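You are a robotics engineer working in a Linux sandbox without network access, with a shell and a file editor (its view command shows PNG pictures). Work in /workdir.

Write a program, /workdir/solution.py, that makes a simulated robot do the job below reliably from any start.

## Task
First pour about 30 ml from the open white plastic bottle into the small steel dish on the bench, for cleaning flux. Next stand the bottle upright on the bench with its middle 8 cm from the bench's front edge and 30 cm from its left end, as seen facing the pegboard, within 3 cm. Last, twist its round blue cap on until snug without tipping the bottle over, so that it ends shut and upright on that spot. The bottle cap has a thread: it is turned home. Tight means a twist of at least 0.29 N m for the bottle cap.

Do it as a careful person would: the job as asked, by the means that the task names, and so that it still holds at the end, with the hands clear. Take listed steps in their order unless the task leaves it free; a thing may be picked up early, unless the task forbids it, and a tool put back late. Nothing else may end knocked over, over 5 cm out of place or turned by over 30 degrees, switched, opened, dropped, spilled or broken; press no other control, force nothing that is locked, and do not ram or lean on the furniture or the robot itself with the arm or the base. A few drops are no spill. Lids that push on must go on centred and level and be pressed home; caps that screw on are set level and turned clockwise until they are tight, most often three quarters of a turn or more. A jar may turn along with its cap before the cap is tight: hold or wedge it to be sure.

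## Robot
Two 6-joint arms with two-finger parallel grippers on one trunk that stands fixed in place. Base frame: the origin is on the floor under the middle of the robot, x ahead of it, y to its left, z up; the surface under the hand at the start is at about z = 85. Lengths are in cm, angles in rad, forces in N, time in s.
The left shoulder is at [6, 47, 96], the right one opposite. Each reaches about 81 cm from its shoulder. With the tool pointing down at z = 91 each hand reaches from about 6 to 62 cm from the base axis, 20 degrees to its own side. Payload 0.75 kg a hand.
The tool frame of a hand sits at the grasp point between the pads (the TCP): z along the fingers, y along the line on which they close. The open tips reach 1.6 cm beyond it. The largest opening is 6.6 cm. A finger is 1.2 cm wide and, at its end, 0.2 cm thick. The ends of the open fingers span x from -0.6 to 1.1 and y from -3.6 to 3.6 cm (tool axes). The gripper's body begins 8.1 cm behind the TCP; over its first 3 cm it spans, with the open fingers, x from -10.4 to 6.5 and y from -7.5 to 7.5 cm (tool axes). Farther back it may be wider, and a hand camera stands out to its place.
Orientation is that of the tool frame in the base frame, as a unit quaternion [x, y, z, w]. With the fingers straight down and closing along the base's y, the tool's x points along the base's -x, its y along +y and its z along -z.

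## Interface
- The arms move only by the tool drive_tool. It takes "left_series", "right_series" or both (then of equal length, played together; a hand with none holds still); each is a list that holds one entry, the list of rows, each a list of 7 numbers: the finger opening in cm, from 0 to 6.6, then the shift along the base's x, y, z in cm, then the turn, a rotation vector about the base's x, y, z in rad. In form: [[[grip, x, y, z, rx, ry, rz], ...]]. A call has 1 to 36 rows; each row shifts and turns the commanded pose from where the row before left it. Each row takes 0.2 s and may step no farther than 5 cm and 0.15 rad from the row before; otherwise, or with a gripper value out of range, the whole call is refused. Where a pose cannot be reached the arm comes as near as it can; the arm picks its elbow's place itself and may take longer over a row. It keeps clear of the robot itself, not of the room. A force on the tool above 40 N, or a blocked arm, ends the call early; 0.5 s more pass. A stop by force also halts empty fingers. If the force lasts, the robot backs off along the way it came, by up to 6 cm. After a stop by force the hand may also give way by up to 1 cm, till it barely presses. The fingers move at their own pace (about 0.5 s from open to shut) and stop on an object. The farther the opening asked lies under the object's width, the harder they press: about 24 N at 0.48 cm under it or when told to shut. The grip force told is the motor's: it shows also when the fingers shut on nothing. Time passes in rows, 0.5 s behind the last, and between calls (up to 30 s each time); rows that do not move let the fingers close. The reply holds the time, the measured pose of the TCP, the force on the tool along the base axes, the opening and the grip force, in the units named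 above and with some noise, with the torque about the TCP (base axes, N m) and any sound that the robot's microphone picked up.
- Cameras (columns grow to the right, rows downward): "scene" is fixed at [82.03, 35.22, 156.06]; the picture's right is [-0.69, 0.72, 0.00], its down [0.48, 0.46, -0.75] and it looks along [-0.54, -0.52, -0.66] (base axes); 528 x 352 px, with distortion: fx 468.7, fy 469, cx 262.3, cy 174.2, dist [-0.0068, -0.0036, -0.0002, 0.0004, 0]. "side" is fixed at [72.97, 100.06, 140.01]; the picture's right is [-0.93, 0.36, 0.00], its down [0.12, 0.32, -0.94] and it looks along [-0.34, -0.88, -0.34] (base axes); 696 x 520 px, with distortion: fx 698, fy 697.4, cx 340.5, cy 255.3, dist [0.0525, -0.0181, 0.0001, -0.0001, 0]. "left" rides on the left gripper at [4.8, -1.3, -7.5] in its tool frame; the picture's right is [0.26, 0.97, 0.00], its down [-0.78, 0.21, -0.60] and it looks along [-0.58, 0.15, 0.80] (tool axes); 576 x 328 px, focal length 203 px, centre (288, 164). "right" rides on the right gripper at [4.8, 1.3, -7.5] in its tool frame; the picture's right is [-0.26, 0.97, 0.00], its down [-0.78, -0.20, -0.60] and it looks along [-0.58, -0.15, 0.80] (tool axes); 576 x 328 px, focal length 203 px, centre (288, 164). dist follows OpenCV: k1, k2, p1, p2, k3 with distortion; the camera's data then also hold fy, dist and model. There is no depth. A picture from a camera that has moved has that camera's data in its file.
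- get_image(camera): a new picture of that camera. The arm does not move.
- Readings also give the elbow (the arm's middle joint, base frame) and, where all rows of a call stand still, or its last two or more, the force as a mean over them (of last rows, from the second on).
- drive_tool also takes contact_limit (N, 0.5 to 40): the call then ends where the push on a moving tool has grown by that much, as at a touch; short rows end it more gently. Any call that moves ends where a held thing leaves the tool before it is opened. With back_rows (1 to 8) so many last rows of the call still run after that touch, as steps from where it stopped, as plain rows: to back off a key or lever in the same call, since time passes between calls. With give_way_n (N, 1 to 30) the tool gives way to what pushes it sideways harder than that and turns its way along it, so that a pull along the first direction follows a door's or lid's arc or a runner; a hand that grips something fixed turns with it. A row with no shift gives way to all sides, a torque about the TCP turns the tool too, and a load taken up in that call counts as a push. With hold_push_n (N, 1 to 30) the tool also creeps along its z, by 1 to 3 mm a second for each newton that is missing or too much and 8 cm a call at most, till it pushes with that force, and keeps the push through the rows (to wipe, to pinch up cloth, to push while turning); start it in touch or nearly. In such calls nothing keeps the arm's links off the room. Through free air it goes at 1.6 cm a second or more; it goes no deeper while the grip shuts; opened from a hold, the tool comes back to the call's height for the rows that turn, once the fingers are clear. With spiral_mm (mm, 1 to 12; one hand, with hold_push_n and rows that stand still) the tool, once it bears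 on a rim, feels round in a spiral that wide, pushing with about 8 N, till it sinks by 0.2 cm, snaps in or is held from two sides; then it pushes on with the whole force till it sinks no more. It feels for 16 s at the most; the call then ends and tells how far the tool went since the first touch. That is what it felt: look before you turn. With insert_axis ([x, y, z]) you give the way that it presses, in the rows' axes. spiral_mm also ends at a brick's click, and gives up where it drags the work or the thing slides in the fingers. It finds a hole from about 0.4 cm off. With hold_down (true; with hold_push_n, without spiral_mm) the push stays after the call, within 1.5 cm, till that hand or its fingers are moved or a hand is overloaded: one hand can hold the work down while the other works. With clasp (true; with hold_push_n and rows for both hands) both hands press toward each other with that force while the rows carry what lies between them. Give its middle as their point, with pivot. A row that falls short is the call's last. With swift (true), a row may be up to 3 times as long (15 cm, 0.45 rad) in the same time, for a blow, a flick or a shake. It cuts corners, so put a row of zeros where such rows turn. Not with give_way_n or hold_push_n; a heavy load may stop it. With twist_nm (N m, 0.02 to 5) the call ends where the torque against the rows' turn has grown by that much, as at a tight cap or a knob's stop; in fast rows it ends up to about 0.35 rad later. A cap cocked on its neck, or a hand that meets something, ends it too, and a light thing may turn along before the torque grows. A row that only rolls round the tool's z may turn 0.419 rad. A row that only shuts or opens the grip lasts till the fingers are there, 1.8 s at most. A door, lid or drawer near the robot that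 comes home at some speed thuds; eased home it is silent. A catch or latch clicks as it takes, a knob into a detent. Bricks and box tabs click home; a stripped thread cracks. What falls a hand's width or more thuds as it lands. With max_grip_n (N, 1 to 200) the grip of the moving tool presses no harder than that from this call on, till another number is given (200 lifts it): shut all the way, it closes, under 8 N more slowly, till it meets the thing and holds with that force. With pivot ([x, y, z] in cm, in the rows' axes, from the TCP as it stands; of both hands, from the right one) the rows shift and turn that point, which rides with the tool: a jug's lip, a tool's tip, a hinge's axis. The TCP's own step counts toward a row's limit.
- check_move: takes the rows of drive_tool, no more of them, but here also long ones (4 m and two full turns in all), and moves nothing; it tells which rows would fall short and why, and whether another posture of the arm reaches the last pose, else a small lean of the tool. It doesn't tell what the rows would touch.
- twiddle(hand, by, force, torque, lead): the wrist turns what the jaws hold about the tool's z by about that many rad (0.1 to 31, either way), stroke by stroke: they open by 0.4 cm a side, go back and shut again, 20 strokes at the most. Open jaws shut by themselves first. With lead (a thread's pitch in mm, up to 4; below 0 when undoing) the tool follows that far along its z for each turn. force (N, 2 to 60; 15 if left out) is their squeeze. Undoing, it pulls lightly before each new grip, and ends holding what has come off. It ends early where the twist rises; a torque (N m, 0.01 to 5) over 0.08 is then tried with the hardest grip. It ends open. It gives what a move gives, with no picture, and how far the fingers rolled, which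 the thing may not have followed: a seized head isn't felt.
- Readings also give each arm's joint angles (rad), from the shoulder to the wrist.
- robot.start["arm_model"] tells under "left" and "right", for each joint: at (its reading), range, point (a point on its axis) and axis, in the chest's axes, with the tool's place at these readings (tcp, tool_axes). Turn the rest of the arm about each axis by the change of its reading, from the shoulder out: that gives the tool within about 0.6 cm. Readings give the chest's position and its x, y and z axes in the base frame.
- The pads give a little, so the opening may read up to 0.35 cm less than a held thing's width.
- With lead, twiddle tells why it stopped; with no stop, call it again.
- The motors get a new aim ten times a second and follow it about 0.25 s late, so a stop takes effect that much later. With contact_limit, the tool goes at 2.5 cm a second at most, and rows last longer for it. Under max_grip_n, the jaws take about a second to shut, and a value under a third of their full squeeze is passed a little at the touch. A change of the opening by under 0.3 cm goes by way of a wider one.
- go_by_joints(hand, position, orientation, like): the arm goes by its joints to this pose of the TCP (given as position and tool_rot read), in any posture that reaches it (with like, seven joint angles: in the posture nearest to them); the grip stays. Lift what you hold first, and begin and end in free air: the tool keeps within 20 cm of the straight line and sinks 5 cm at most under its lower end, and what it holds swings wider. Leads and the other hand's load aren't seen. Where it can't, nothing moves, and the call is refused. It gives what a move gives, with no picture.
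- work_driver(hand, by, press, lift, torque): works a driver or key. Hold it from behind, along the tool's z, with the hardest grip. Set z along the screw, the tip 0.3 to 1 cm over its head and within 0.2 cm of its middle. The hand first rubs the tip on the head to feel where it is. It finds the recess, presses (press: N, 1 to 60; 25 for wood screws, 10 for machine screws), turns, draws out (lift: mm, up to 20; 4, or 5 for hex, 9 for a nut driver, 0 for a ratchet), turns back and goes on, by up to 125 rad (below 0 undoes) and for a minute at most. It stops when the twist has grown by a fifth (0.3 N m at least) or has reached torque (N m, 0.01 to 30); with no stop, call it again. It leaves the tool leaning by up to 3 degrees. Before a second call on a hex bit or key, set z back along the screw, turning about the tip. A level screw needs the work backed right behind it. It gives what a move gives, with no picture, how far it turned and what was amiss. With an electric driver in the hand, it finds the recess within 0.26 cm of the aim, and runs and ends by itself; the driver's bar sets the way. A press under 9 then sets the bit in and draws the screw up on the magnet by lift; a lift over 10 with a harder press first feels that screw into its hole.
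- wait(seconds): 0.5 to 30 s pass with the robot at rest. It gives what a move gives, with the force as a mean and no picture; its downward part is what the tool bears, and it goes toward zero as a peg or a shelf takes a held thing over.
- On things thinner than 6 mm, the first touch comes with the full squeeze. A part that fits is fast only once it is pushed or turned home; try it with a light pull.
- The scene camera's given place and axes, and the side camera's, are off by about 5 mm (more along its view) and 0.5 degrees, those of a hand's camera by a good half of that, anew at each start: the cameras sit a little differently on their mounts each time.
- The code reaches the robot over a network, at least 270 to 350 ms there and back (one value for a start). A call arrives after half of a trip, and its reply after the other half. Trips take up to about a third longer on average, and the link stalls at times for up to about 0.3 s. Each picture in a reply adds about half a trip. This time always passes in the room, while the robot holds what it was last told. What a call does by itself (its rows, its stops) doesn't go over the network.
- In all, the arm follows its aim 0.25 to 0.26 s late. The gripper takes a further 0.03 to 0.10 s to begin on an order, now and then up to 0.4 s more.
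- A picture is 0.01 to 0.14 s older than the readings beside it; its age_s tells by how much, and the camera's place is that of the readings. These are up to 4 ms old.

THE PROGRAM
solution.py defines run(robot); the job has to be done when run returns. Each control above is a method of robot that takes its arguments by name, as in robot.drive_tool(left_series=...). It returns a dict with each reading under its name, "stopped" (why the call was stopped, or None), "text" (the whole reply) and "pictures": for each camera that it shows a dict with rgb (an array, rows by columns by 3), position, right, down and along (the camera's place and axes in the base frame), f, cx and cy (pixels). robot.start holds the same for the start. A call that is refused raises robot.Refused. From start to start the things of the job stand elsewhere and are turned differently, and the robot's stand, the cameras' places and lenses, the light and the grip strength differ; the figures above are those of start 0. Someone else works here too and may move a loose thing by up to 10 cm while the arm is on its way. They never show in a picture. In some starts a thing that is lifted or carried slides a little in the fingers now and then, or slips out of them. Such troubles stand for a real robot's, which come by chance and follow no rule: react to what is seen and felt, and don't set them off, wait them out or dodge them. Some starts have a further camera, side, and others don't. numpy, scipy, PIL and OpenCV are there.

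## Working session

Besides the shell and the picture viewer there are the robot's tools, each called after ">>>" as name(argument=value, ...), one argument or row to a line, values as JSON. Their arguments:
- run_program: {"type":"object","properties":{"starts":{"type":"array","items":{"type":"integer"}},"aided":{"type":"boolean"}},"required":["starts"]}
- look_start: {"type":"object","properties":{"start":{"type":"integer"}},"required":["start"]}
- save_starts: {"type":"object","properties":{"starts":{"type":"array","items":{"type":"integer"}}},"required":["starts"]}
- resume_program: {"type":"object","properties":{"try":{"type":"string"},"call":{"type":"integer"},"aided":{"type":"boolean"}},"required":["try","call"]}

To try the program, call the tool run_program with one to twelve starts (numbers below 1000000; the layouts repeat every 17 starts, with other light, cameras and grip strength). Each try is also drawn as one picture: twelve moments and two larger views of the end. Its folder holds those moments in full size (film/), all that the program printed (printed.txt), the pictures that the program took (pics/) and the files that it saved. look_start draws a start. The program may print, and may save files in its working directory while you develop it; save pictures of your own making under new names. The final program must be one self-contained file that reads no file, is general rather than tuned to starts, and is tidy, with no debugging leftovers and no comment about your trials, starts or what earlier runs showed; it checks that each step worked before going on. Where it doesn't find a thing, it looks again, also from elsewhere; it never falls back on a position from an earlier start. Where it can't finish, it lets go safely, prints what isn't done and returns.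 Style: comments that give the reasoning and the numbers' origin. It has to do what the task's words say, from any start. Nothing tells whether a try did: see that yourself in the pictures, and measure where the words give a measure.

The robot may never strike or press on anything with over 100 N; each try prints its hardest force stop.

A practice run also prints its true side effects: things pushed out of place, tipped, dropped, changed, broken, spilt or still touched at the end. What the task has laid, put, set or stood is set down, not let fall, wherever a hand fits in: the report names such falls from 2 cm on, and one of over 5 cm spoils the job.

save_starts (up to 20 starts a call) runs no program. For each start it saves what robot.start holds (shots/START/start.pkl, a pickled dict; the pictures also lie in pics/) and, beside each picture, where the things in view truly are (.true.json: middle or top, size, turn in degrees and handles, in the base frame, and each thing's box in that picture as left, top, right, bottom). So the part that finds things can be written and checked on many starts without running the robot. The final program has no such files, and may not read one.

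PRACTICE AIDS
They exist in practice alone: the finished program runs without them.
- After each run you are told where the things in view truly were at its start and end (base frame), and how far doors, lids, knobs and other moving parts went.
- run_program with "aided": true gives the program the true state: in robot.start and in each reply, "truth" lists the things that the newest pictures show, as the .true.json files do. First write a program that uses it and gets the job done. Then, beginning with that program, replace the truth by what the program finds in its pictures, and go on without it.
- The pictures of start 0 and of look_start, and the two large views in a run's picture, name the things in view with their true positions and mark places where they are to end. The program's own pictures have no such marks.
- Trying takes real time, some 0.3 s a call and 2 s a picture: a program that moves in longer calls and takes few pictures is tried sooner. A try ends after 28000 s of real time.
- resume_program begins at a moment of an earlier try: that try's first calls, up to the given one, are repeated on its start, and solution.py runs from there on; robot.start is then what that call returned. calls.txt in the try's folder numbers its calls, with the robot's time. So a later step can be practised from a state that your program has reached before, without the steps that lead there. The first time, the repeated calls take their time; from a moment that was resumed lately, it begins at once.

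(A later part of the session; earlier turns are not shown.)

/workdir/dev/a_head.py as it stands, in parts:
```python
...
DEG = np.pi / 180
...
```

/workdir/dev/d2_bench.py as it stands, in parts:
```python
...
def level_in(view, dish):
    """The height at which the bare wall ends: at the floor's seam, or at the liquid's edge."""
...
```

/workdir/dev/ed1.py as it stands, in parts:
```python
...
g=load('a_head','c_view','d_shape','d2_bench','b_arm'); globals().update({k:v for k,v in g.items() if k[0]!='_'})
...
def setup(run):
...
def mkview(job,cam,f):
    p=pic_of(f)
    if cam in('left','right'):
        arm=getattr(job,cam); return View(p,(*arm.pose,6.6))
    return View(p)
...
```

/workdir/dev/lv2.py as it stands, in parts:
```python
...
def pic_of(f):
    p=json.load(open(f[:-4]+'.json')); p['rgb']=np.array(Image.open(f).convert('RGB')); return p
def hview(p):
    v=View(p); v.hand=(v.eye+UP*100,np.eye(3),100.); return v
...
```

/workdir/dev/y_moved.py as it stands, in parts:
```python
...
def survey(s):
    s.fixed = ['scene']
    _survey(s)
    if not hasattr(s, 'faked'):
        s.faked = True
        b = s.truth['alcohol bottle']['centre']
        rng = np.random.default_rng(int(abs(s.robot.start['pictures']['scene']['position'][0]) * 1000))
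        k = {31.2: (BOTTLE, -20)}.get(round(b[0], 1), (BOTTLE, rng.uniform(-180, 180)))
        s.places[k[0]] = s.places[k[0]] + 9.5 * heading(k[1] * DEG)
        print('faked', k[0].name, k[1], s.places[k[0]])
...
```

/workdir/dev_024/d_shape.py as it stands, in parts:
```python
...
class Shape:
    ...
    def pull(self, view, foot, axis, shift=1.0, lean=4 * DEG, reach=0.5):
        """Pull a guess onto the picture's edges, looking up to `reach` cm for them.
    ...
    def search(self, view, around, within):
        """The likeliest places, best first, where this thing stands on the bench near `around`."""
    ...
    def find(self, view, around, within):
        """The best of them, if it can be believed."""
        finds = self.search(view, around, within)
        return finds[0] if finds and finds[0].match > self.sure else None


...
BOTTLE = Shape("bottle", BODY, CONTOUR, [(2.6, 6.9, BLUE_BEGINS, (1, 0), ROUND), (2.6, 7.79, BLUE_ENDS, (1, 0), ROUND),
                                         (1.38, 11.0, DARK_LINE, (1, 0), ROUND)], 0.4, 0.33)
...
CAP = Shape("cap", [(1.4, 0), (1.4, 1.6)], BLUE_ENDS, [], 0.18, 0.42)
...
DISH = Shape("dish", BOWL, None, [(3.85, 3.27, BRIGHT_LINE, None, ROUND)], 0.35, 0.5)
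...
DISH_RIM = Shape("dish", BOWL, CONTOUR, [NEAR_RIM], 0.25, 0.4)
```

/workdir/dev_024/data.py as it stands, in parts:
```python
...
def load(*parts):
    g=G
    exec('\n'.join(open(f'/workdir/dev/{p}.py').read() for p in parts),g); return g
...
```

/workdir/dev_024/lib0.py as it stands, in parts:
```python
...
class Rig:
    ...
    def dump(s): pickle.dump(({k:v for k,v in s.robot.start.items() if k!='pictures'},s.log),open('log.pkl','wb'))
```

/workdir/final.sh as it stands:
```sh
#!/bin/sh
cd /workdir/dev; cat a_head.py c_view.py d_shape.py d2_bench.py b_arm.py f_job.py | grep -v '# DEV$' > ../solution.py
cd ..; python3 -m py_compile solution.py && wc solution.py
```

View /tmp/a.png

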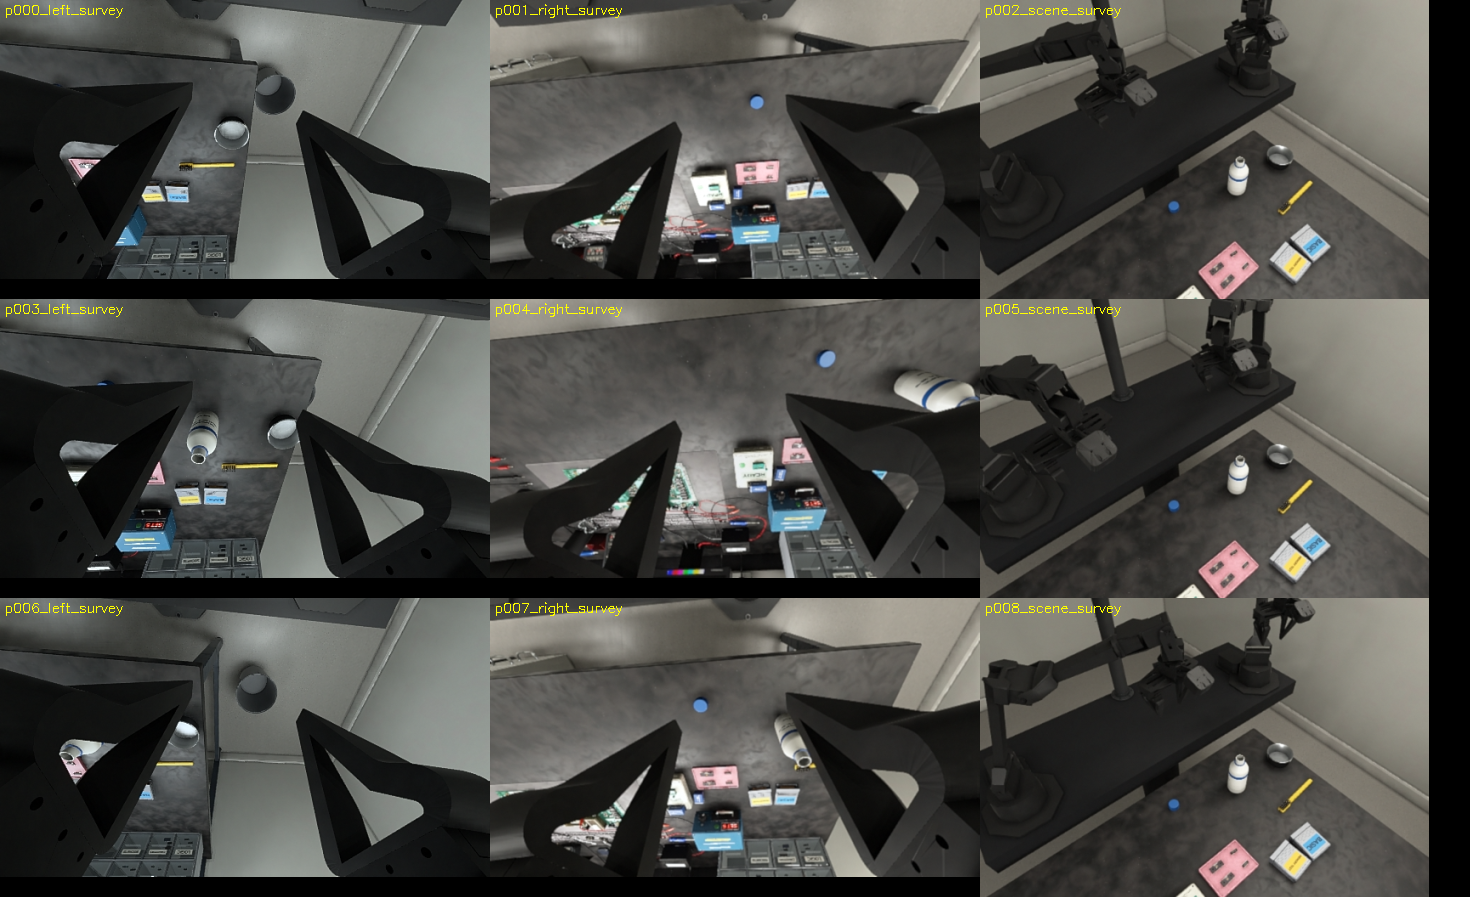

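```bash
cd /workdir; nproc; cat > dev/vote1.py <<'E'
import os; os.environ['OMP_NUM_THREADS']='1'; os.environ['OPENBLAS_NUM_THREADS']='1'
import sys; sys.path.insert(0,'/workdir/dev')
from ed1 import *
import multiprocessing as mp
cv2.setNumThreads(1)
def one(run):
    try:
        x=setup(run)
        if not x: return run,None
        job,first,T=x
        out={}
        for sh,n in((BOTTLE,'alcohol bottle'),(DISH,'steel dish'),(CAP,'bottle cap')):
            out[sh.name]=dict(true=np.array(T[n]['centre'][:2]),finds={cam:[(f.foot,f.axis,f.match) for f in sh.search(mkview(job,cam,f),*g['WORKPLACE'])] for cam,f in first.items()})
        return run,out
    except Exception as e: return run,None
if __name__=='__main__':
    runs=[r for r in sorted(glob.glob('runs/0[234]*')) if r>='runs/024']
    with mp.Pool(os.cpu_count()) as p: res=dict(p.map(one,runs,1))
    res={k:v for k,v in res.items() if v}
    pickle.dump(res,open('/tmp/vote.pkl','wb')); print(len(res))
E
time timeout 560 python3 dev/vote1.py
```

```text
2
real	9m20.011s
user	0m0.432s
sys	0m0.077s
```

```bash
cd /workdir; pkill -f vote1.py; python3 - <<'E'
p='/workdir/dev/vote1.py'
s=open(p).read()
s=s[:s.index("if __name__")]+'''if __name__=='__main__':
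    runs=[r for r in sorted(glob.glob('runs/0[234]*'),reverse=True) if r>='runs/024']
    res={}
    with mp.Pool(2) as p:
        for k,v in p.imap_unordered(one,runs):
            if v: res[k]=v; pickle.dump(res,open('/tmp/vote.tmp','wb')); os.replace('/tmp/vote.tmp','/tmp/vote.pkl')
    print(len(res))
'''
open(p,'w').write(s)
E
nohup nice python3 dev/vote1.py > /tmp/vote.log 2>&1 &
sleep 1; ./final.sh; cp solution.py dev/final_047.txt; grep -n "DEV\|note(\|tell(\|\.tag" solution.py
```

```text
 1557 10462 81412 solution.py
```

>>> run_program(
  starts=[700,701,702,703,704,705,706,707,708,709,710,711],
)

```text
start 700: the program ran to its end; ended at 527 s after 324 calls; force stops 0; side effects: none; picture: runs/047_start700/film.png
truly, at the start (base frame, cm): alcohol bottle middle [37.6, 8.4, 91.4], turned 119.0 degrees; steel dish middle [28.8, 20.5, 86.6], turned 87.0 degrees; bench left end top [41.0, 5.0, 85.0], turned -90.0 degrees; bottle cap middle [30.0, -15.0, 85.8], turned -90.0 degrees; spare memory chip middle [50.2, -11.5, 85.8], turned -95.0 degrees; flux brush middle [49.2, 11.1, 86.0], turned -86.0 degrees; windowed chip middle [50.3, -17.2, 85.9], turned -92.0 degrees; chip tray middle [52.2, -15.0, 85.4], turned -90.0 degrees; spare memory chip middle [54.2, -11.5, 85.8], turned -86.0 degrees; windowed chip middle [54.1, -17.2, 85.9], turned -87.0 degrees; tester socket lever middle [53.5, -26.0, 90.1], turned to 0.0 degrees (shut 0.0, open 85.0); cartridge middle [60.9, -2.7, 86.0], turned -85.0 degrees; cartridge middle [60.9, 4.8, 86.0], turned -93.0 degrees; block battery middle [60.2, -21.4, 85.8], turned -6.0 degrees; test key middle [54.2, -32.0, 87.8], slid to -0.0 (shut 0.0, open 0.2); memory chip tester middle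 [56.8, -29.0, 87.2], turned -90.0 degrees
truly, at the end (base frame, cm): alcohol bottle middle [29.9, -4.1, 91.4], turned 114.0 degrees; steel dish middle [28.8, 20.5, 86.6], turned 87.0 degrees; bench left end top [41.0, 5.0, 85.0], turned -90.0 degrees; bottle cap middle [29.9, -4.1, 97.4], turned -78.0 degrees; tester socket lever middle [53.5, -26.0, 90.1], turned to 0.0 degrees (shut 0.0, open 85.0); test key middle [54.2, -32.0, 87.8], slid to -0.0 (shut 0.0, open 0.2); windowed chip middle [50.3, -17.2, 85.9], turned -92.0 degrees; spare memory chip middle [50.2, -11.5, 85.8], turned -95.0 degrees; chip tray middle [52.2, -15.0, 85.4], turned -90.0 degrees; memory chip tester middle [56.8, -29.0, 87.2], turned -90.0 degrees; windowed chip middle [54.1, -17.2, 85.9], turned -87.0 degrees; flux brush middle [49.2, 11.1, 86.0], turned -86.0 degrees; spare memory chip middle [54.2, -11.5, 85.8], turned -86.0 degrees; block battery middle [62.0, -28.0, 88.8], turned -90.0 degrees
truly, parts that move: tester socket lever turns from 0 (shut) to 85 (open) degrees: 0 at the start, 0 to 0 on the way, 0 at the end; test key slides from 0 (shut) to 2 (open) mm: -0 at the start, -0 to -0 on the way, -0 at the end; eraser start key slides from 0 (shut) to 2 (open) mm: -0 at the start, -0 to -0 on the way, -0 at the end
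Starting afresh: the bottle left the left hand
Done: about 36 ml are poured, the bottle stands on its spot, and its cap is tight.

start 701: the program ran to its end; ended at 444 s after 278 calls; force stops 0; side effects: none; picture: runs/047_start701/film.png
truly, at the start (base frame, cm): alcohol bottle middle [42.1, -8.4, 91.4], turned -153.0 degrees; steel dish middle [42.6, 13.4, 86.6], turned 84.0 degrees; bench left end top [41.0, 5.0, 85.0], turned -90.0 degrees; bottle cap middle [30.0, -15.0, 85.8], turned -90.0 degrees; tester socket lever middle [53.5, -26.0, 90.1], turned to 0.0 degrees (shut 0.0, open 85.0); windowed chip middle [50.3, -17.2, 85.9], turned -92.0 degrees; test key middle [54.2, -32.0, 87.8], slid to -0.0 (shut 0.0, open 0.2); spare memory chip middle [50.2, -11.5, 85.8], turned -95.0 degrees; chip tray middle [52.2, -15.0, 85.4], turned -90.0 degrees; windowed chip middle [54.1, -17.2, 85.9], turned -87.0 degrees; memory chip tester middle [56.8, -29.0, 87.2], turned -90.0 degrees; spare memory chip middle [54.2, -11.5, 85.8], turned -86.0 degrees; block battery middle [62.0, -28.0, 88.8], turned -90.0 degrees; block battery middle [60.2, -21.4, 85.8], turned -6.0 degrees; flux brush middle [54.2, 5.0, 86.0], turned -86.0 degrees; eraser timer dial middle [67.4, -21.2, 88.4], turned to 0.0 degrees (shut 0.0, open 270.0)
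truly, at the end (base frame, cm): alcohol bottle middle [30.5, -5.7, 91.4], turned -156.0 degrees; steel dish middle [42.6, 13.4, 86.6], turned 84.0 degrees; bench left end top [41.0, 5.0, 85.0], turned -90.0 degrees; bottle cap middle [30.5, -5.7, 97.4], turned 81.0 degrees; tester socket lever middle [53.5, -26.0, 90.1], turned to 0.0 degrees (shut 0.0, open 85.0); test key middle [54.2, -32.0, 87.8], slid to -0.0 (shut 0.0, open 0.2); windowed chip middle [50.3, -17.2, 85.9], turned -92.0 degrees; spare memory chip middle [50.2, -11.5, 85.8], turned -95.0 degrees; memory chip tester middle [56.8, -29.0, 87.2], turned -90.0 degrees; chip tray middle [52.2, -15.0, 85.4], turned -90.0 degrees; windowed chip middle [54.1, -17.2, 85.9], turned -87.0 degrees; spare memory chip middle [54.2, -11.5, 85.8], turned -86.0 degrees; block battery middle [62.0, -28.0, 88.8], turned -90.0 degrees
truly, parts that move: tester socket lever turns from 0 (shut) to 85 (open) degrees: 0 at the start, 0 to 0 on the way, 0 at the end; test key slides from 0 (shut) to 2 (open) mm: -0 at the start, -0 to -0 on the way, -0 at the end; eraser timer dial turns from 0 (shut) to 270 (open) degrees: 0 at the start, 0 to 0 on the way, 0 at the end; eraser start key slides from 0 (shut) to 2 (open) mm: -0 at the start, -0 to -0 on the way, -0 at the end
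Done: about 32 ml are poured, the bottle stands on its spot, and its cap is tight.

start 702: the program ran to its end; ended at 401 s after 233 calls; force stops 0; side effects: none; picture: runs/047_start702/film.png
truly, at the start (base frame, cm): alcohol bottle middle [43.5, -7.2, 91.4], turned -175.0 degrees; steel dish middle [42.9, 14.8, 86.6], turned -78.0 degrees; bench left end top [41.0, 5.0, 85.0], turned -90.0 degrees; bottle cap middle [30.0, -15.0, 85.8], turned -90.0 degrees; windowed chip middle [50.3, -17.2, 85.9], turned -92.0 degrees; spare memory chip middle [50.2, -11.5, 85.8], turned -95.0 degrees; tester socket lever middle [53.5, -26.1, 90.1], turned to 0.0 degrees (shut 0.0, open 85.0); flux brush middle [49.2, 1.1, 86.0], turned -86.0 degrees; chip tray middle [52.2, -15.0, 85.4], turned -90.0 degrees; windowed chip middle [54.1, -17.2, 85.9], turned -87.0 degrees; spare memory chip middle [54.2, -11.5, 85.8], turned -86.0 degrees; test key middle [54.2, -32.0, 87.8], slid to -0.0 (shut 0.0, open 0.2); memory chip tester middle [56.7, -29.0, 87.2], turned -90.0 degrees; block battery middle [60.1, -21.4, 85.8], turned -6.0 degrees; block battery middle [62.0, -28.1, 88.8], turned -90.0 degrees; cartridge middle [60.9, 4.8, 86.0], turned -93.0 degrees
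truly, at the end (base frame, cm): alcohol bottle middle [29.6, -4.4, 91.4], turned -177.0 degrees; steel dish middle [42.9, 14.8, 86.6], turned -78.0 degrees; bench left end top [41.0, 5.0, 85.0], turned -90.0 degrees; bottle cap middle [29.6, -4.4, 97.4], turned -87.0 degrees; tester socket lever middle [53.5, -26.1, 90.1], turned to 0.0 degrees (shut 0.0, open 85.0); test key middle [54.2, -32.0, 87.8], slid to -0.0 (shut 0.0, open 0.2); windowed chip middle [50.3, -17.2, 85.9], turned -92.0 degrees; spare memory chip middle [50.2, -11.5, 85.8], turned -95.0 degrees; chip tray middle [52.2, -15.0, 85.4], turned -90.0 degrees; memory chip tester middle [56.7, -29.0, 87.2], turned -90.0 degrees; windowed chip middle [54.1, -17.2, 85.9], turned -87.0 degrees; spare memory chip middle [54.2, -11.5, 85.8], turned -86.0 degrees
truly, parts that move: tester socket lever turns from 0 (shut) to 85 (open) degrees: 0 at the start, 0 to 0 on the way, 0 at the end; test key slides from 0 (shut) to 2 (open) mm: -0 at the start, -0 to -0 on the way, -0 at the end; eraser start key slides from 0 (shut) to 2 (open) mm: -0 at the start, -0 to -0 on the way, -0 at the end
Done: about 29 ml are poured, the bottle stands on its spot, and its cap is tight.

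start 703: the program ran to its end; ended at 406 s after 248 calls; force stops 0; side effects: none; picture: runs/047_start703/film.png
truly, at the start (base frame, cm): alcohol bottle middle [43.1, -7.4, 91.4], turned 122.0 degrees; steel dish middle [27.5, 5.8, 86.6], turned -124.0 degrees; bench left end top [41.0, 5.0, 85.0], turned -90.0 degrees; bottle cap middle [30.0, -15.0, 85.8], turned -90.0 degrees; windowed chip middle [50.3, -17.2, 85.9], turned -92.0 degrees; spare memory chip middle [50.2, -11.5, 85.8], turned -95.0 degrees; chip tray middle [52.2, -15.0, 85.4], turned -90.0 degrees; windowed chip middle [54.1, -17.2, 85.9], turned -87.0 degrees; flux brush middle [53.0, 5.0, 86.0], turned -86.0 degrees; spare memory chip middle [54.2, -11.5, 85.8], turned -86.0 degrees; test key middle [54.2, -32.0, 87.8], slid to -0.0 (shut 0.0, open 0.2); memory chip tester middle [56.7, -29.0, 87.2], turned -90.0 degrees; block battery middle [60.1, -21.4, 85.8], turned -6.0 degrees; block battery middle [62.0, -28.1, 88.8], turned -90.0 degrees; cartridge middle [60.9, 4.8, 86.0], turned -93.0 degrees; cartridge middle [60.9, -2.7, 86.0], turned -85.0 degrees
truly, at the end (base frame, cm): alcohol bottle middle [30.1, -4.6, 91.4], turned 122.0 degrees; steel dish middle [27.5, 5.8, 86.6], turned -124.0 degrees; bench left end top [41.0, 5.0, 85.0], turned -90.0 degrees; bottle cap middle [30.1, -4.6, 97.4], turned 19.0 degrees; tester socket lever middle [53.5, -26.1, 90.1], turned to 0.0 degrees (shut 0.0, open 85.0); test key middle [54.2, -32.0, 87.8], slid to -0.0 (shut 0.0, open 0.2); windowed chip middle [50.3, -17.2, 85.9], turned -92.0 degrees; spare memory chip middle [50.2, -11.5, 85.8], turned -95.0 degrees; memory chip tester middle [56.7,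 -29.0, 87.2], turned -90.0 degrees; chip tray middle [52.2, -15.0, 85.4], turned -90.0 degrees; windowed chip middle [54.1, -17.2, 85.9], turned -87.0 degrees; spare memory chip middle [54.2, -11.5, 85.8], turned -86.0 degrees
truly, parts that move: test key slides from 0 (shut) to 2 (open) mm: -0 at the start, -0 to -0 on the way, -0 at the end; eraser timer dial turns from 0 (shut) to 270 (open) degrees: 0 at the start, 0 to 0 on the way, 0 at the end; eraser start key slides from 0 (shut) to 2 (open) mm: -0 at the start, -0 to -0 on the way, -0 at the end; tester socket lever turns from 0 (shut) to 85 (open) degrees: 0 at the start, 0 to 0 on the way, 0 at the end; eraser drawer slides from 0 (shut) to 85 (open) mm: 0 at the start, 0 to 0 on the way, 0 at the end
Done: about 26 ml are poured, the bottle stands on its spot, and its cap is tight.

start 704: the program ran to its end; ended at 402 s after 263 calls; force stops 0; side effects: none; picture: runs/047_start704/film.png
truly, at the start (base frame, cm): alcohol bottle middle [31.0, 5.3, 91.4], turned 117.0 degrees; steel dish middle [41.8, 14.0, 86.6], turned 7.0 degrees; bench left end top [41.0, 5.0, 85.0], turned -90.0 degrees; bottle cap middle [30.0, -15.0, 85.8], turned -90.0 degrees; flux brush middle [49.2, 12.1, 86.0], turned -86.0 degrees; spare memory chip middle [50.2, -11.5, 85.8], turned -95.0 degrees; windowed chip middle [50.3, -17.2, 85.9], turned -92.0 degrees; chip tray middle [52.2, -15.0, 85.4], turned -90.0 degrees; spare memory chip middle [54.2, -11.5, 85.8], turned -86.0 degrees; windowed chip middle [54.1, -17.2, 85.9], turned -87.0 degrees; tester socket lever middle [53.5, -26.1, 90.1], turned to 0.0 degrees (shut 0.0, open 85.0); cartridge middle [60.9, -2.7, 86.0], turned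 -85.0 degrees; cartridge middle [60.9, 4.8, 86.0], turned -93.0 degrees; block battery middle [60.1, -21.4, 85.8], turned -6.0 degrees; memory chip tester middle [56.7, -29.0, 87.2], turned -90.0 degrees; block battery middle [62.0, -28.1, 88.8], turned -90.0 degrees
truly, at the end (base frame, cm): alcohol bottle middle [30.0, -4.7, 91.4], turned 119.0 degrees; steel dish middle [41.8, 14.0, 86.6], turned 7.0 degrees; bench left end top [41.0, 5.0, 85.0], turned -90.0 degrees; bottle cap middle [30.0, -4.7, 97.4], turned 77.0 degrees; tester socket lever middle [53.5, -26.1, 90.1], turned to 0.0 degrees (shut 0.0, open 85.0); windowed chip middle [50.3, -17.2, 85.9], turned -92.0 degrees; spare memory chip middle [50.2, -11.5, 85.8], turned -95.0 degrees; memory chip tester middle [56.7, -29.0, 87.2], turned -90.0 degrees; chip tray middle [52.2, -15.0, 85.4], turned -90.0 degrees; flux brush middle [49.2, 12.1, 86.0], turned -86.0 degrees; windowed chip middle [54.1, -17.2, 85.9], turned -87.0 degrees; spare memory chip middle [54.2, -11.5, 85.8], turned -86.0 degrees
truly, parts that move: tester socket lever turns from 0 (shut) to 85 (open) degrees: 0 at the start, 0 to 0 on the way, 0 at the end; test key slides from 0 (shut) to 2 (open) mm: -0 at the start, -0 to -0 on the way, -0 at the end; eraser start key slides from 0 (shut) to 2 (open) mm: -0 at the start, -0 to -0 on the way, -0 at the end; eraser drawer slides from 0 (shut) to 85 (open) mm: 0 at the start, 0 to 0 on the way, 0 at the end
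Done: about 33 ml are poured, the bottle stands on its spot, and its cap is tight.

start 705: the program ran to its end; ended at 407 s after 248 calls; force stops 0; side effects: none; picture: runs/047_start705/film.png
truly, at the start (base frame, cm): alcohol bottle middle [31.2, 5.2, 91.4], turned -95.0 degrees; steel dish middle [31.4, 14.9, 86.6], turned -29.0 degrees; bench left end top [41.0, 0.0, 85.0], turned -90.0 degrees; bottle cap middle [30.0, -20.0, 85.8], turned -90.0 degrees; spare memory chip middle [50.2, -16.5, 85.8], turned -95.0 degrees; windowed chip middle [50.3, -22.2, 85.9], turned -92.0 degrees; chip tray middle [52.2, -20.0, 85.4], turned -90.0 degrees; spare memory chip middle [54.2, -16.5, 85.8], turned -86.0 degrees; flux brush middle [49.2, 8.4, 86.0], turned -86.0 degrees; tester socket lever middle [53.5, -31.0, 90.1], turned to 0.0 degrees (shut 0.0, open 85.0); windowed chip middle [54.1, -22.2, 85.9], turned -87.0 degrees; test key middle [54.2, -37.0, 87.8], slid to -0.0 (shut 0.0, open 0.2); block battery middle [60.2, -26.4, 85.8], turned -6.0 degrees; memory chip tester middle [56.8, -34.0, 87.2], turned -90.0 degrees; cartridge middle [60.9, -7.7, 86.0], turned -85.0 degrees; block battery middle [62.0, -33.0, 88.8], turned -90.0 degrees
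truly, at the end (base frame, cm): alcohol bottle middle [30.3, -10.2, 91.4], turned -96.0 degrees; steel dish middle [31.4, 14.9, 86.6], turned -29.0 degrees; bench left end top [41.0, 0.0, 85.0], turned -90.0 degrees; bottle cap middle [30.3, -10.2, 97.4], turned 79.0 degrees; tester socket lever middle [53.5, -31.0, 90.1], turned to 0.0 degrees (shut 0.0, open 85.0); windowed chip middle [50.3, -22.2, 85.9], turned -92.0 degrees; test key middle [54.2, -37.0, 87.8], slid to -0.0 (shut 0.0, open 0.2); spare memory chip middle [50.2, -16.5, 85.8], turned -95.0 degrees; chip tray middle [52.2, -20.0, 85.4], turned -90.0 degrees; windowed chip middle [54.1, -22.2, 85.9], turned -87.0 degrees; memory chip tester middle [56.8, -34.0, 87.2], turned -90.0 degrees; spare memory chip middle [54.2, -16.5, 85.8], turned -86.0 degrees; flux brush middle [49.2, 8.4, 86.0], turned -86.0 degrees
truly, parts that move: tester socket lever turns from 0 (shut) to 85 (open) degrees: 0 at the start, 0 to 0 on the way, 0 at the end; test key slides from 0 (shut) to 2 (open) mm: -0 at the start, -0 to -0 on the way, -0 at the end
Done: about 31 ml are poured, the bottle stands on its spot, and its cap is tight.

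start 706: the program ran to its end; ended at 437 s after 263 calls; force stops 0; side effects: none; picture: runs/047_start706/film.png
truly, at the start (base frame, cm): alcohol bottle middle [48.5, 5.9, 91.4], turned 82.0 degrees; steel dish middle [32.5, 6.5, 86.6], turned 39.0 degrees; bench left end top [46.0, 0.0, 85.0], turned -90.0 degrees; bottle cap middle [35.0, -20.0, 85.8], turned -90.0 degrees; spare memory chip middle [55.2, -16.5, 85.8], turned -95.0 degrees; windowed chip middle [55.3, -22.2, 85.9], turned -92.0 degrees; flux brush middle [57.0, 0.0, 86.0], turned -86.0 degrees; chip tray middle [57.2, -20.0, 85.4], turned -90.0 degrees; spare memory chip middle [59.2, -16.5, 85.8], turned -86.0 degrees; windowed chip middle [59.1, -22.2, 85.9], turned -87.0 degrees; tester socket lever middle [58.5, -31.0, 90.1], turned to 0.0 degrees (shut 0.0, open 85.0)
truly, at the end (base frame, cm): alcohol bottle middle [35.4, -10.3, 91.4], turned 66.0 degrees; steel dish middle [32.5, 6.5, 86.6], turned 39.0 degrees; bench left end top [46.0, 0.0, 85.0], turned -90.0 degrees; bottle cap middle [35.4, -10.3, 97.4], turned 19.0 degrees; tester socket lever middle [58.5, -31.0, 90.1], turned to 0.0 degrees (shut 0.0, open 85.0); windowed chip middle [55.3, -22.2, 85.9], turned -92.0 degrees; spare memory chip middle [55.2, -16.5, 85.8], turned -95.0 degrees; chip tray middle [57.2, -20.0, 85.4], turned -90.0 degrees; windowed chip middle [59.1, -22.2, 85.9], turned -87.0 degrees
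truly, parts that move: tester socket lever turns from 0 (shut) to 85 (open) degrees: 0 at the start, 0 to 0 on the way, 0 at the end; test key slides from 0 (shut) to 2 (open) mm: -0 at the start, -0 to -0 on the way, -0 at the end; eraser start key slides from 0 (shut) to 2 (open) mm: -0 at the start, -0 to -0 on the way, -0 at the end; eraser drawer slides from 0 (shut) to 85 (open) mm: 0 at the start, 0 to 0 on the way, 0 at the end; eraser timer dial turns from 0 (shut) to 270 (open) degrees: 0 at the start, 0 to 0 on the way, 0 at the end
Done: about 30 ml are poured, the bottle stands on its spot, and its cap is tight.

start 707: the program ran to its end; ended at 476 s after 298 calls; force stops 0; side effects: none; picture: runs/047_start707/film.png
truly, at the start (base frame, cm): alcohol bottle middle [44.8, -1.0, 91.4], turned -100.0 degrees; steel dish middle [33.4, 5.9, 86.6], turned -134.0 degrees; bench left end top [41.0, 5.0, 85.0], turned -90.0 degrees; bottle cap middle [30.0, -15.0, 85.8], turned -90.0 degrees; windowed chip middle [50.3, -17.2, 85.9], turned -92.0 degrees; tester socket lever middle [53.5, -26.0, 90.1], turned to 0.0 degrees (shut 0.0, open 85.0); spare memory chip middle [50.2, -11.5, 85.8], turned -95.0 degrees; chip tray middle [52.2, -15.0, 85.4], turned -90.0 degrees; windowed chip middle [54.1, -17.2, 85.9], turned -87.0 degrees; spare memory chip middle [54.2, -11.5, 85.8], turned -86.0 degrees; flux brush middle [52.4, 5.0, 86.0], turned -86.0 degrees; test key middle [54.2, -32.0, 87.8], slid to -0.0 (shut 0.0, open 0.2); memory chip tester middle [56.8, -29.0, 87.2], turned -90.0 degrees; block battery middle [60.2, -21.4, 85.8], turned -6.0 degrees; block battery middle [62.0, -28.0, 88.8], turned -90.0 degrees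; cartridge middle [60.9, 4.8, 86.0], turned -93.0 degrees
truly, at the end (base frame, cm): alcohol bottle middle [30.5, -5.8, 91.4], turned -98.0 degrees; steel dish middle [33.4, 5.9, 86.6], turned -134.0 degrees; bench left end top [41.0, 5.0, 85.0], turned -90.0 degrees; bottle cap middle [30.5, -5.8, 97.4], turned 4.0 degrees; tester socket lever middle [53.5, -26.0, 90.1], turned to 0.0 degrees (shut 0.0, open 85.0); test key middle [54.2, -32.0, 87.8], slid to -0.0 (shut 0.0, open 0.2); windowed chip middle [50.3, -17.2, 85.9], turned -92.0 degrees; spare memory chip middle [50.2, -11.5, 85.8], turned -95.0 degrees; memory chip tester middle [56.8, -29.0, 87.2], turned -90.0 degrees; chip tray middle [52.2, -15.0, 85.4], turned -90.0 degrees; windowed chip middle [54.1, -17.2, 85.9], turned -87.0 degrees; spare memory chip middle [54.2, -11.5, 85.8], turned -86.0 degrees
truly, parts that move: tester socket lever turns from 0 (shut) to 85 (open) degrees: 0 at the start, 0 to 0 on the way, 0 at the end; test key slides from 0 (shut) to 2 (open) mm: -0 at the start, -0 to -0 on the way, -0 at the end; eraser start key slides from 0 (shut) to 2 (open) mm: -0 at the start, -0 to -0 on the way, -0 at the end; eraser timer dial turns from 0 (shut) to 270 (open) degrees: 0 at the start, 0 to 0 on the way, 0 at the end; eraser drawer slides from 0 (shut) to 85 (open) mm: 0 at the start, 0 to 0 on the way, 0 at the end
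Done: about 27 ml are poured, the bottle stands on its spot, and its cap is tight.

start 708: the program ran to its end; ended at 400 s after 253 calls; force stops 0; side effects: none; picture: runs/047_start708/film.png
truly, at the start (base frame, cm): alcohol bottle middle [41.5, 4.6, 91.4], turned 168.0 degrees; steel dish middle [29.9, 18.0, 86.6], turned -115.0 degrees; bench left end top [41.0, 5.0, 85.0], turned -90.0 degrees; bottle cap middle [30.0, -15.0, 85.8], turned -90.0 degrees; flux brush middle [49.2, 10.8, 86.0], turned -86.0 degrees; spare memory chip middle [50.2, -11.5, 85.8], turned -95.0 degrees; windowed chip middle [50.3, -17.2, 85.9], turned -92.0 degrees; chip tray middle [52.2, -15.0, 85.4], turned -90.0 degrees; spare memory chip middle [54.2, -11.5, 85.8], turned -86.0 degrees; windowed chip middle [54.1, -17.2, 85.9], turned -87.0 degrees; tester socket lever middle [53.5, -26.1, 90.1], turned to 0.0 degrees (shut 0.0, open 85.0); cartridge middle [60.9, 4.8, 86.0], turned -93.0 degrees; cartridge middle [60.9, -2.7, 86.0], turned -85.0 degrees; test key middle [54.2, -32.0, 87.8], slid to -0.0 (shut 0.0, open 0.2); block battery middle [60.1, -21.4, 85.8], turned -6.0 degrees; memory chip tester middle [56.7, -29.0, 87.2], turned -90.0 degrees
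truly, at the end (base frame, cm): alcohol bottle middle [30.1, -4.3, 91.4], turned 169.0 degrees; steel dish middle [29.9, 18.0, 86.6], turned -115.0 degrees; bench left end top [41.0, 5.0, 85.0], turned -90.0 degrees; bottle cap middle [30.1, -4.3, 97.4], turned 77.0 degrees; tester socket lever middle [53.5, -26.1, 90.1], turned to 0.0 degrees (shut 0.0, open 85.0); test key middle [54.2, -32.0, 87.8], slid to -0.0 (shut 0.0, open 0.2); windowed chip middle [50.3, -17.2, 85.9], turned -92.0 degrees; spare memory chip middle [50.2, -11.5, 85.8], turned -95.0 degrees; chip tray middle [52.2, -15.0, 85.4], turned -90.0 degrees; memory chip tester middle [56.7, -29.0, 87.2], turned -90.0 degrees; flux brush middle [49.2, 10.8, 86.0], turned -86.0 degrees; windowed chip middle [54.1, -17.2, 85.9], turned -87.0 degrees
truly, parts that move: tester socket lever turns from 0 (shut) to 85 (open) degrees: 0 at the start, 0 to 0 on the way, 0 at the end; test key slides from 0 (shut) to 2 (open) mm: -0 at the start, -0 to -0 on the way, -0 at the end; eraser drawer slides from 0 (shut) to 85 (open) mm: 0 at the start, 0 to 0 on the way, 0 at the end; eraser timer dial turns from 0 (shut) to 270 (open) degrees: 0 at the start, 0 to 0 on the way, 0 at the end; eraser start key slides from 0 (shut) to 2 (open) mm: -0 at the start, -0 to -0 on the way, -0 at the end
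Done: about 29 ml are poured, the bottle stands on its spot, and its cap is tight.

start 709: the program ran to its end; ended at 426 s after 255 calls; force stops 0; side effects: none; picture: runs/047_start709/film.png
truly, at the start (base frame, cm): alcohol bottle middle [42.9, -9.6, 91.4], turned -93.0 degrees; steel dish middle [31.8, 4.2, 86.6], turned 174.0 degrees; bench left end top [41.0, 5.0, 85.0], turned -90.0 degrees; bottle cap middle [30.0, -15.0, 85.8], turned -90.0 degrees; flux brush middle [49.2, -0.1, 86.0], turned -86.0 degrees; tester socket lever middle [53.5, -26.1, 90.1], turned to 0.0 degrees (shut 0.0, open 85.0); spare memory chip middle [50.2, -11.5, 85.8], turned -95.0 degrees; windowed chip middle [50.3, -17.2, 85.9], turned -92.0 degrees; chip tray middle [52.2, -15.0, 85.4], turned -90.0 degrees; test key middle [54.2, -32.0, 87.8], slid to -0.0 (shut 0.0, open 0.2); spare memory chip middle [54.2, -11.5, 85.8], turned -86.0 degrees; windowed chip middle [54.1, -17.2, 85.9], turned -87.0 degrees; cartridge middle [60.9, 4.8, 86.0], turned -93.0 degrees; memory chip tester middle [56.7, -29.0, 87.2], turned -90.0 degrees; cartridge middle [60.9, -2.7, 86.0], turned -85.0 degrees; block battery middle [60.1, -21.4, 85.8], turned -6.0 degrees
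truly, at the end (base frame, cm): alcohol bottle middle [29.3, -4.9, 91.4], turned -89.0 degrees; steel dish middle [31.8, 4.2, 86.6], turned 174.0 degrees; bench left end top [41.0, 5.0, 85.0], turned -90.0 degrees; bottle cap middle [29.3, -4.9, 97.4], turned -99.0 degrees; tester socket lever middle [53.5, -26.1, 90.1], turned to 0.0 degrees (shut 0.0, open 85.0); windowed chip middle [50.3, -17.2, 85.9], turned -92.0 degrees; spare memory chip middle [50.2, -11.5, 85.8], turned -95.0 degrees; chip tray middle [52.2, -15.0, 85.4], turned -90.0 degrees; memory chip tester middle [56.7, -29.0, 87.2], turned -90.0 degrees; windowed chip middle [54.1, -17.2, 85.9], turned -87.0 degrees; spare memory chip middle [54.2, -11.5, 85.8], turned -86.0 degrees
truly, parts that move: tester socket lever turns from 0 (shut) to 85 (open) degrees: 0 at the start, 0 to 0 on the way, 0 at the end; test key slides from 0 (shut) to 2 (open) mm: -0 at the start, -0 to -0 on the way, -0 at the end; eraser start key slides from 0 (shut) to 2 (open) mm: -0 at the start, -0 to -0 on the way, -0 at the end; eraser drawer slides from 0 (shut) to 85 (open) mm: 0 at the start, 0 to 0 on the way, 0 at the end
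Done: about 32 ml are poured, the bottle stands on its spot, and its cap is tight.

start 710: the program ran to its end; ended at 476 s after 278 calls; force stops 0; side effects: none; picture: runs/047_start710/film.png
truly, at the start (base frame, cm): alcohol bottle middle [41.3, 13.8, 91.4], turned -39.0 degrees; steel dish middle [29.0, 16.1, 86.6], turned -92.0 degrees; bench left end top [41.0, 10.0, 85.0], turned -90.0 degrees; bottle cap middle [30.0, -10.0, 85.8], turned -90.0 degrees; spare memory chip middle [50.2, -6.5, 85.8], turned -95.0 degrees; flux brush middle [49.2, 13.1, 86.0], turned -86.0 degrees; windowed chip middle [50.3, -12.2, 85.9], turned -92.0 degrees; chip tray middle [52.2, -10.0, 85.4], turned -90.0 degrees; spare memory chip middle [54.2, -6.5, 85.8], turned -86.0 degrees; windowed chip middle [54.1, -12.2, 85.9], turned -87.0 degrees; tester socket lever middle [53.5, -21.0, 90.1], turned to 0.0 degrees (shut 0.0, open 85.0); cartridge middle [60.9, 2.3, 86.0], turned -85.0 degrees; cartridge middle [60.9, 9.8, 86.0], turned -93.0 degrees; test key middle [54.2, -27.0, 87.8], slid to -0.0 (shut 0.0, open 0.2); block battery middle [60.2, -16.4, 85.8], turned -6.0 degrees; memory chip tester middle [56.8, -24.0, 87.2], turned -90.0 degrees
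truly, at the end (base frame, cm): alcohol bottle middle [29.8, -0.7, 91.4], turned -51.0 degrees; steel dish middle [29.0, 16.1, 86.6], turned -92.0 degrees; bench left end top [41.0, 10.0, 85.0], turned -90.0 degrees; bottle cap middle [29.8, -0.7, 97.4], turned 99.0 degrees; tester socket lever middle [53.5, -21.0, 90.1], turned to 0.0 degrees (shut 0.0, open 85.0); test key middle [54.2, -27.0, 87.8], slid to -0.0 (shut 0.0, open 0.2); flux brush middle [49.2, 13.1, 86.0], turned -86.0 degrees; windowed chip middle [50.3, -12.2, 85.9], turned -92.0 degrees; memory chip tester middle [56.8, -24.0, 87.2], turned -90.0 degrees; windowed chip middle [54.1, -12.2, 85.9], turned -87.0 degrees; chip tray middle [52.2, -10.0, 85.4], turned -90.0 degrees; spare memory chip middle [50.2, -6.5, 85.8], turned -95.0 degrees
truly, parts that move: tester socket lever turns from 0 (shut) to 85 (open) degrees: 0 at the start, 0 to 0 on the way, 0 at the end; test key slides from 0 (shut) to 2 (open) mm: -0 at the start, -0 to -0 on the way, -0 at the end; eraser start key slides from 0 (shut) to 2 (open) mm: -0 at the start, -0 to -0 on the way, -0 at the end; eraser drawer slides from 0 (shut) to 85 (open) mm: 0 at the start, 0 to 0 on the way, 0 at the end
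Starting afresh: the bottle slides in the left hand
Done: about 33 ml are poured, the bottle stands on its spot, and its cap is tight.

start 711: the program ran to its end; ended at 397 s after 242 calls; force stops 0; side effects: none; picture: runs/047_start711/film.png
truly, at the start (base frame, cm): alcohol bottle middle [40.4, 8.2, 91.4], turned -100.0 degrees; steel dish middle [37.6, 23.3, 86.6], turned -161.0 degrees; bench left end top [41.0, 10.0, 85.0], turned -90.0 degrees; bottle cap middle [30.0, -10.0, 85.8], turned -90.0 degrees; flux brush middle [49.2, 19.0, 86.0], turned -86.0 degrees; spare memory chip middle [50.2, -6.5, 85.8], turned -95.0 degrees; windowed chip middle [50.3, -12.2, 85.9], turned -92.0 degrees; chip tray middle [52.2, -10.0, 85.4], turned -90.0 degrees; spare memory chip middle [54.2, -6.5, 85.8], turned -86.0 degrees; tester socket lever middle [53.5, -21.0, 90.1], turned to 0.0 degrees (shut 0.0, open 85.0); windowed chip middle [54.1, -12.2, 85.9], turned -87.0 degrees; cartridge middle [60.9, 9.8, 86.0], turned -93.0 degrees; cartridge middle [60.9, 2.3, 86.0], turned -85.0 degrees; memory chip tester middle [56.8, -24.0, 87.2], turned -90.0 degrees; block battery middle [60.2, -16.4, 85.8], turned -6.0 degrees; block battery middle [62.0, -23.0, 88.8], turned -90.0 degrees
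truly, at the end (base frame, cm): alcohol bottle middle [30.0, -0.2, 91.4], turned -104.0 degrees; steel dish middle [37.6, 23.3, 86.6], turned -160.0 degrees; bench left end top [41.0, 10.0, 85.0], turned -90.0 degrees; bottle cap middle [30.0, -0.2, 97.4], turned -86.0 degrees; tester socket lever middle [53.5, -21.0, 90.1], turned to 0.0 degrees (shut 0.0, open 85.0); flux brush middle [49.2, 19.0, 86.0], turned -86.0 degrees; windowed chip middle [50.3, -12.2, 85.9], turned -92.0 degrees; memory chip tester middle [56.8, -24.0, 87.2], turned -90.0 degrees; windowed chip middle [54.1, -12.2, 85.9], turned -87.0 degrees; chip tray middle [52.2, -10.0, 85.4], turned -90.0 degrees; spare memory chip middle [50.2, -6.5, 85.8], turned -95.0 degrees
truly, parts that move: tester socket lever turns from 0 (shut) to 85 (open) degrees: 0 at the start, 0 to 0 on the way, 0 at the end; test key slides from 0 (shut) to 2 (open) mm: -0 at the start, -0 to -0 on the way, -0 at the end; eraser start key slides from 0 (shut) to 2 (open) mm: -0 at the start, -0 to -0 on the way, -0 at the end; eraser drawer slides from 0 (shut) to 85 (open) mm: 0 at the start, 0 to 0 on the way, 0 at the end
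Done: about 31 ml are poured, the bottle stands on its spot, and its cap is tight.
```

```bash
cd /workdir; cat /tmp/vote.log; ls -la /tmp/vote.pkl; cat dev/lv2.py; cat runs/047_start700/printed.txt; ls runs/047_start700/pics | wc -l; sed -n 1,5p runs/047_start700/calls.txt | cut -c1-200
```

```text
120
-rw-r--r-- 1 agent agent 920018 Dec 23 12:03 /tmp/vote.pkl
import sys; sys.path.insert(0,'/workdir/dev')
from data import *
from PIL import Image
g=load('a_head','c_view','d_shape','d2_bench'); globals().update(g)
def pic_of(f):
    p=json.load(open(f[:-4]+'.json')); p['rgb']=np.array(Image.open(f).convert('RGB')); return p
def hview(p):
    v=View(p); v.hand=(v.eye+UP*100,np.eye(3),100.); return v
if __name__=='__main__':
    run=sys.argv[1]; D=np.array(eval(sys.argv[2])+(85,)); ims=[]
    for grp in sys.argv[3:]:
        dish=None
        for n in grp.split(','):
            p=pic_of(f'runs/{run}/pics/{n}_right.png'); v=hview(p)
            if dish is None: dish=DISH_RIM.find(v,D,13)
            dish=DISH_RIM.pull(v,dish.foot,dish.axis,shift=0.1,lean=0.1*DEG,reach=0.3)
            lv=level_in(v,dish); print(n,'%.2f lv %.2f'%(dish.match,lv))
            im=overlay(p,v,[(DISH_RIM,dish)],scale=240,pad=8); im=cv2.copyMakeBorder(im,0,max(0,220-im.shape[0]),0,242-im.shape[1],0)[:220]
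            w=np.clip(far_wall(v,dish)[::-1],0,255).astype(np.uint8); w=cv2.cvtColor(cv2.resize(w,(242,174),interpolation=cv2.INTER_NEAREST),cv2.COLOR_GRAY2BGR)
            y=int(174-lv/2.6*174); cv2.line(w,(0,y),(25,y),(0,0,255),1); cv2.line(w,(217,y),(242,y),(0,0,255),1)
            cv2.putText(im,n,(4,14),0,.45,(0,255,255),1); ims.append(np.vstack([im,w]))
    from mont import tile; tile(ims,6)
Starting afresh: the bottle left the left hand
Done: about 36 ml are poured, the bottle stands on its spot, and its cap is tight.
192
1 1.4 s drive_tool
2 2.6 s drive_tool
3 2.9 s get_image
4 5.3 s drive_tool
5 6.3 s drive_tool
```

View /workdir/runs/047_start700/film.png

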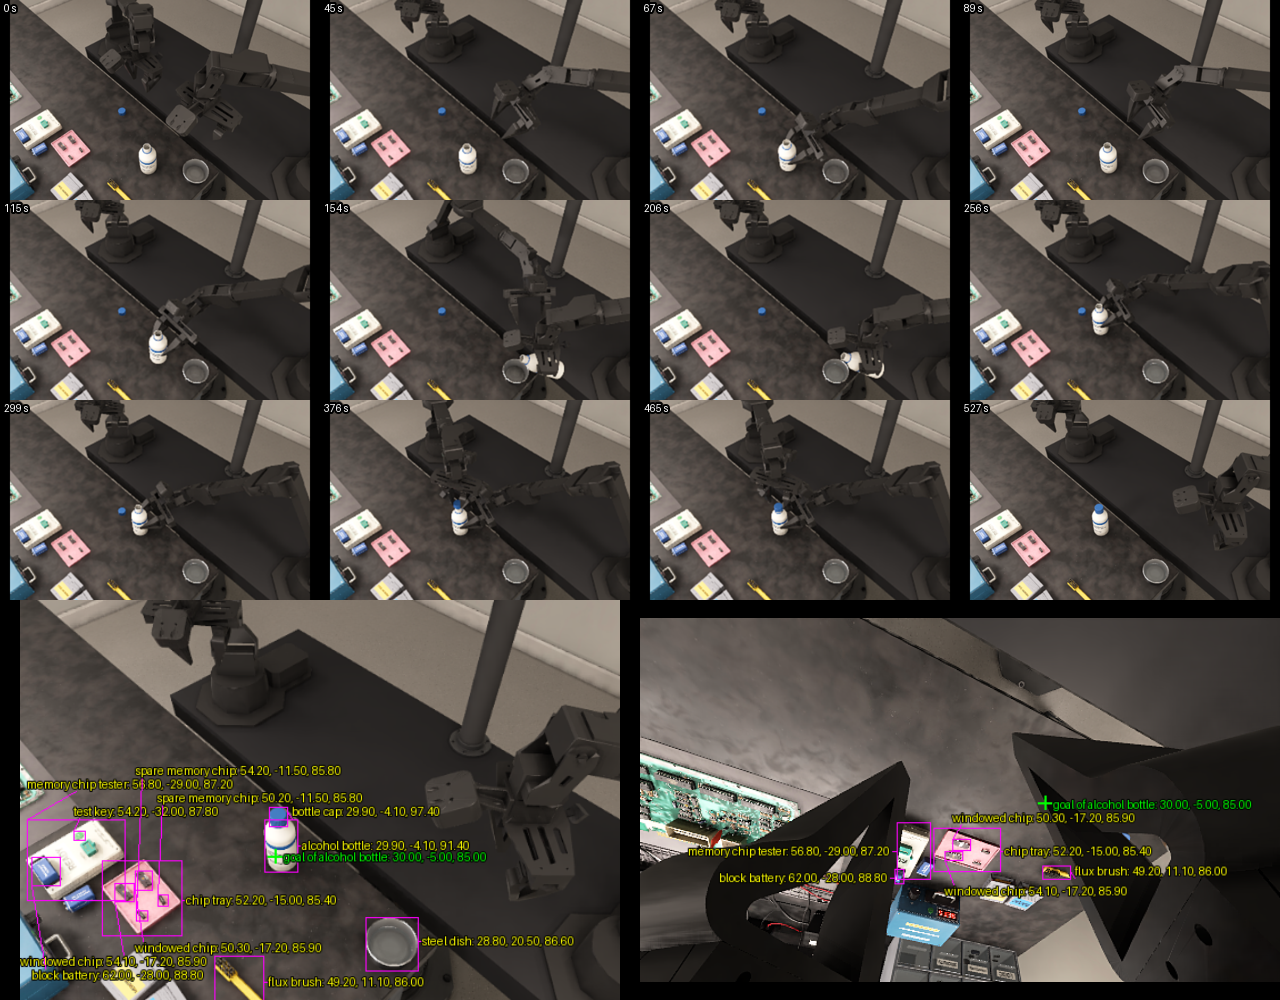

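```bash
cd /workdir; cat > dev/lv3.py <<'E'
import sys,os; sys.path.insert(0,'/workdir/dev')
from lv2 import *
def seq(run,D):
    fs=sorted(f for f in glob.glob(f'runs/{run}/pics/*_right.png') if '/000_' not in f)
    out=[];dish=None
    for f in fs:
        j=json.load(open(f[:-4]+'.json'))
        d=np.linalg.norm(np.array(j['position'])-D); el=np.degrees(np.arcsin((j['position'][2]-86.5)/d))
        if not(20<d<38 and 30<el<48) or int(os.path.basename(f)[:3])<15: 
            if out: break
            continue
        v=hview(pic_of(f))
        if dish is None: dish=DISH_RIM.find(v,D,8)
        if dish is None: continue
        dish=DISH_RIM.pull(v,dish.foot,dish.axis,shift=0.1,lean=0.1*DEG,reach=0.3)
        out.append((os.path.basename(f)[:3],level_in(v,dish)))
    return out
for a in sys.argv[1:]:
    run,xy=a.split(':'); o=seq(run,np.array(eval(xy)+(85,)))
    print(run,' '.join('%s:%.2f'%x for x in o))
E
python3 dev/lv3.py 047_start700:28.8,20.5 047_start703:27.5,5.8 047_start707:33.4,5.9 047_start704:41.8,14
```

```text
047_start700 086:0.54 092:0.54 096:0.54 097:0.51 098:0.51 099:0.51 104:0.51 108:0.51 113:0.51 117:0.51 121:0.51 126:0.51 130:0.51 134:0.54 139:0.93 143:1.20 147:1.35 152:1.50 155:1.77 156:1.77 157:1.80
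047_start703 063:0.60 070:0.63 074:0.60 076:0.63 077:0.63 078:0.63 082:0.57 087:0.60 091:0.60 096:0.60 100:0.60 104:0.57 109:0.54 113:0.90 118:1.20 122:1.44 126:1.41 127:1.41 128:1.41
047_start707 054:0.42 061:0.36 066:0.36 067:0.36 068:0.36 069:0.39 074:0.36 078:0.36 083:0.30 087:0.36 092:0.36 096:0.36 101:0.36 105:0.30 110:0.75 114:1.02 118:1.20 122:1.32 123:1.35 124:1.32 133:1.65
047_start704 049:0.48 056:0.45 061:0.48 062:0.45 063:0.45 064:0.45 069:0.42 073:0.42 078:0.42 082:0.42 087:0.42 091:0.51 096:1.14 100:1.29 104:1.35 105:1.29 106:1.32 113:1.26 117:1.29 122:1.29 126:1.29 130:1.20 135:1.29 139:1.32 143:1.32 148:1.35 152:1.50 156:1.59 157:1.59 158:1.59
```

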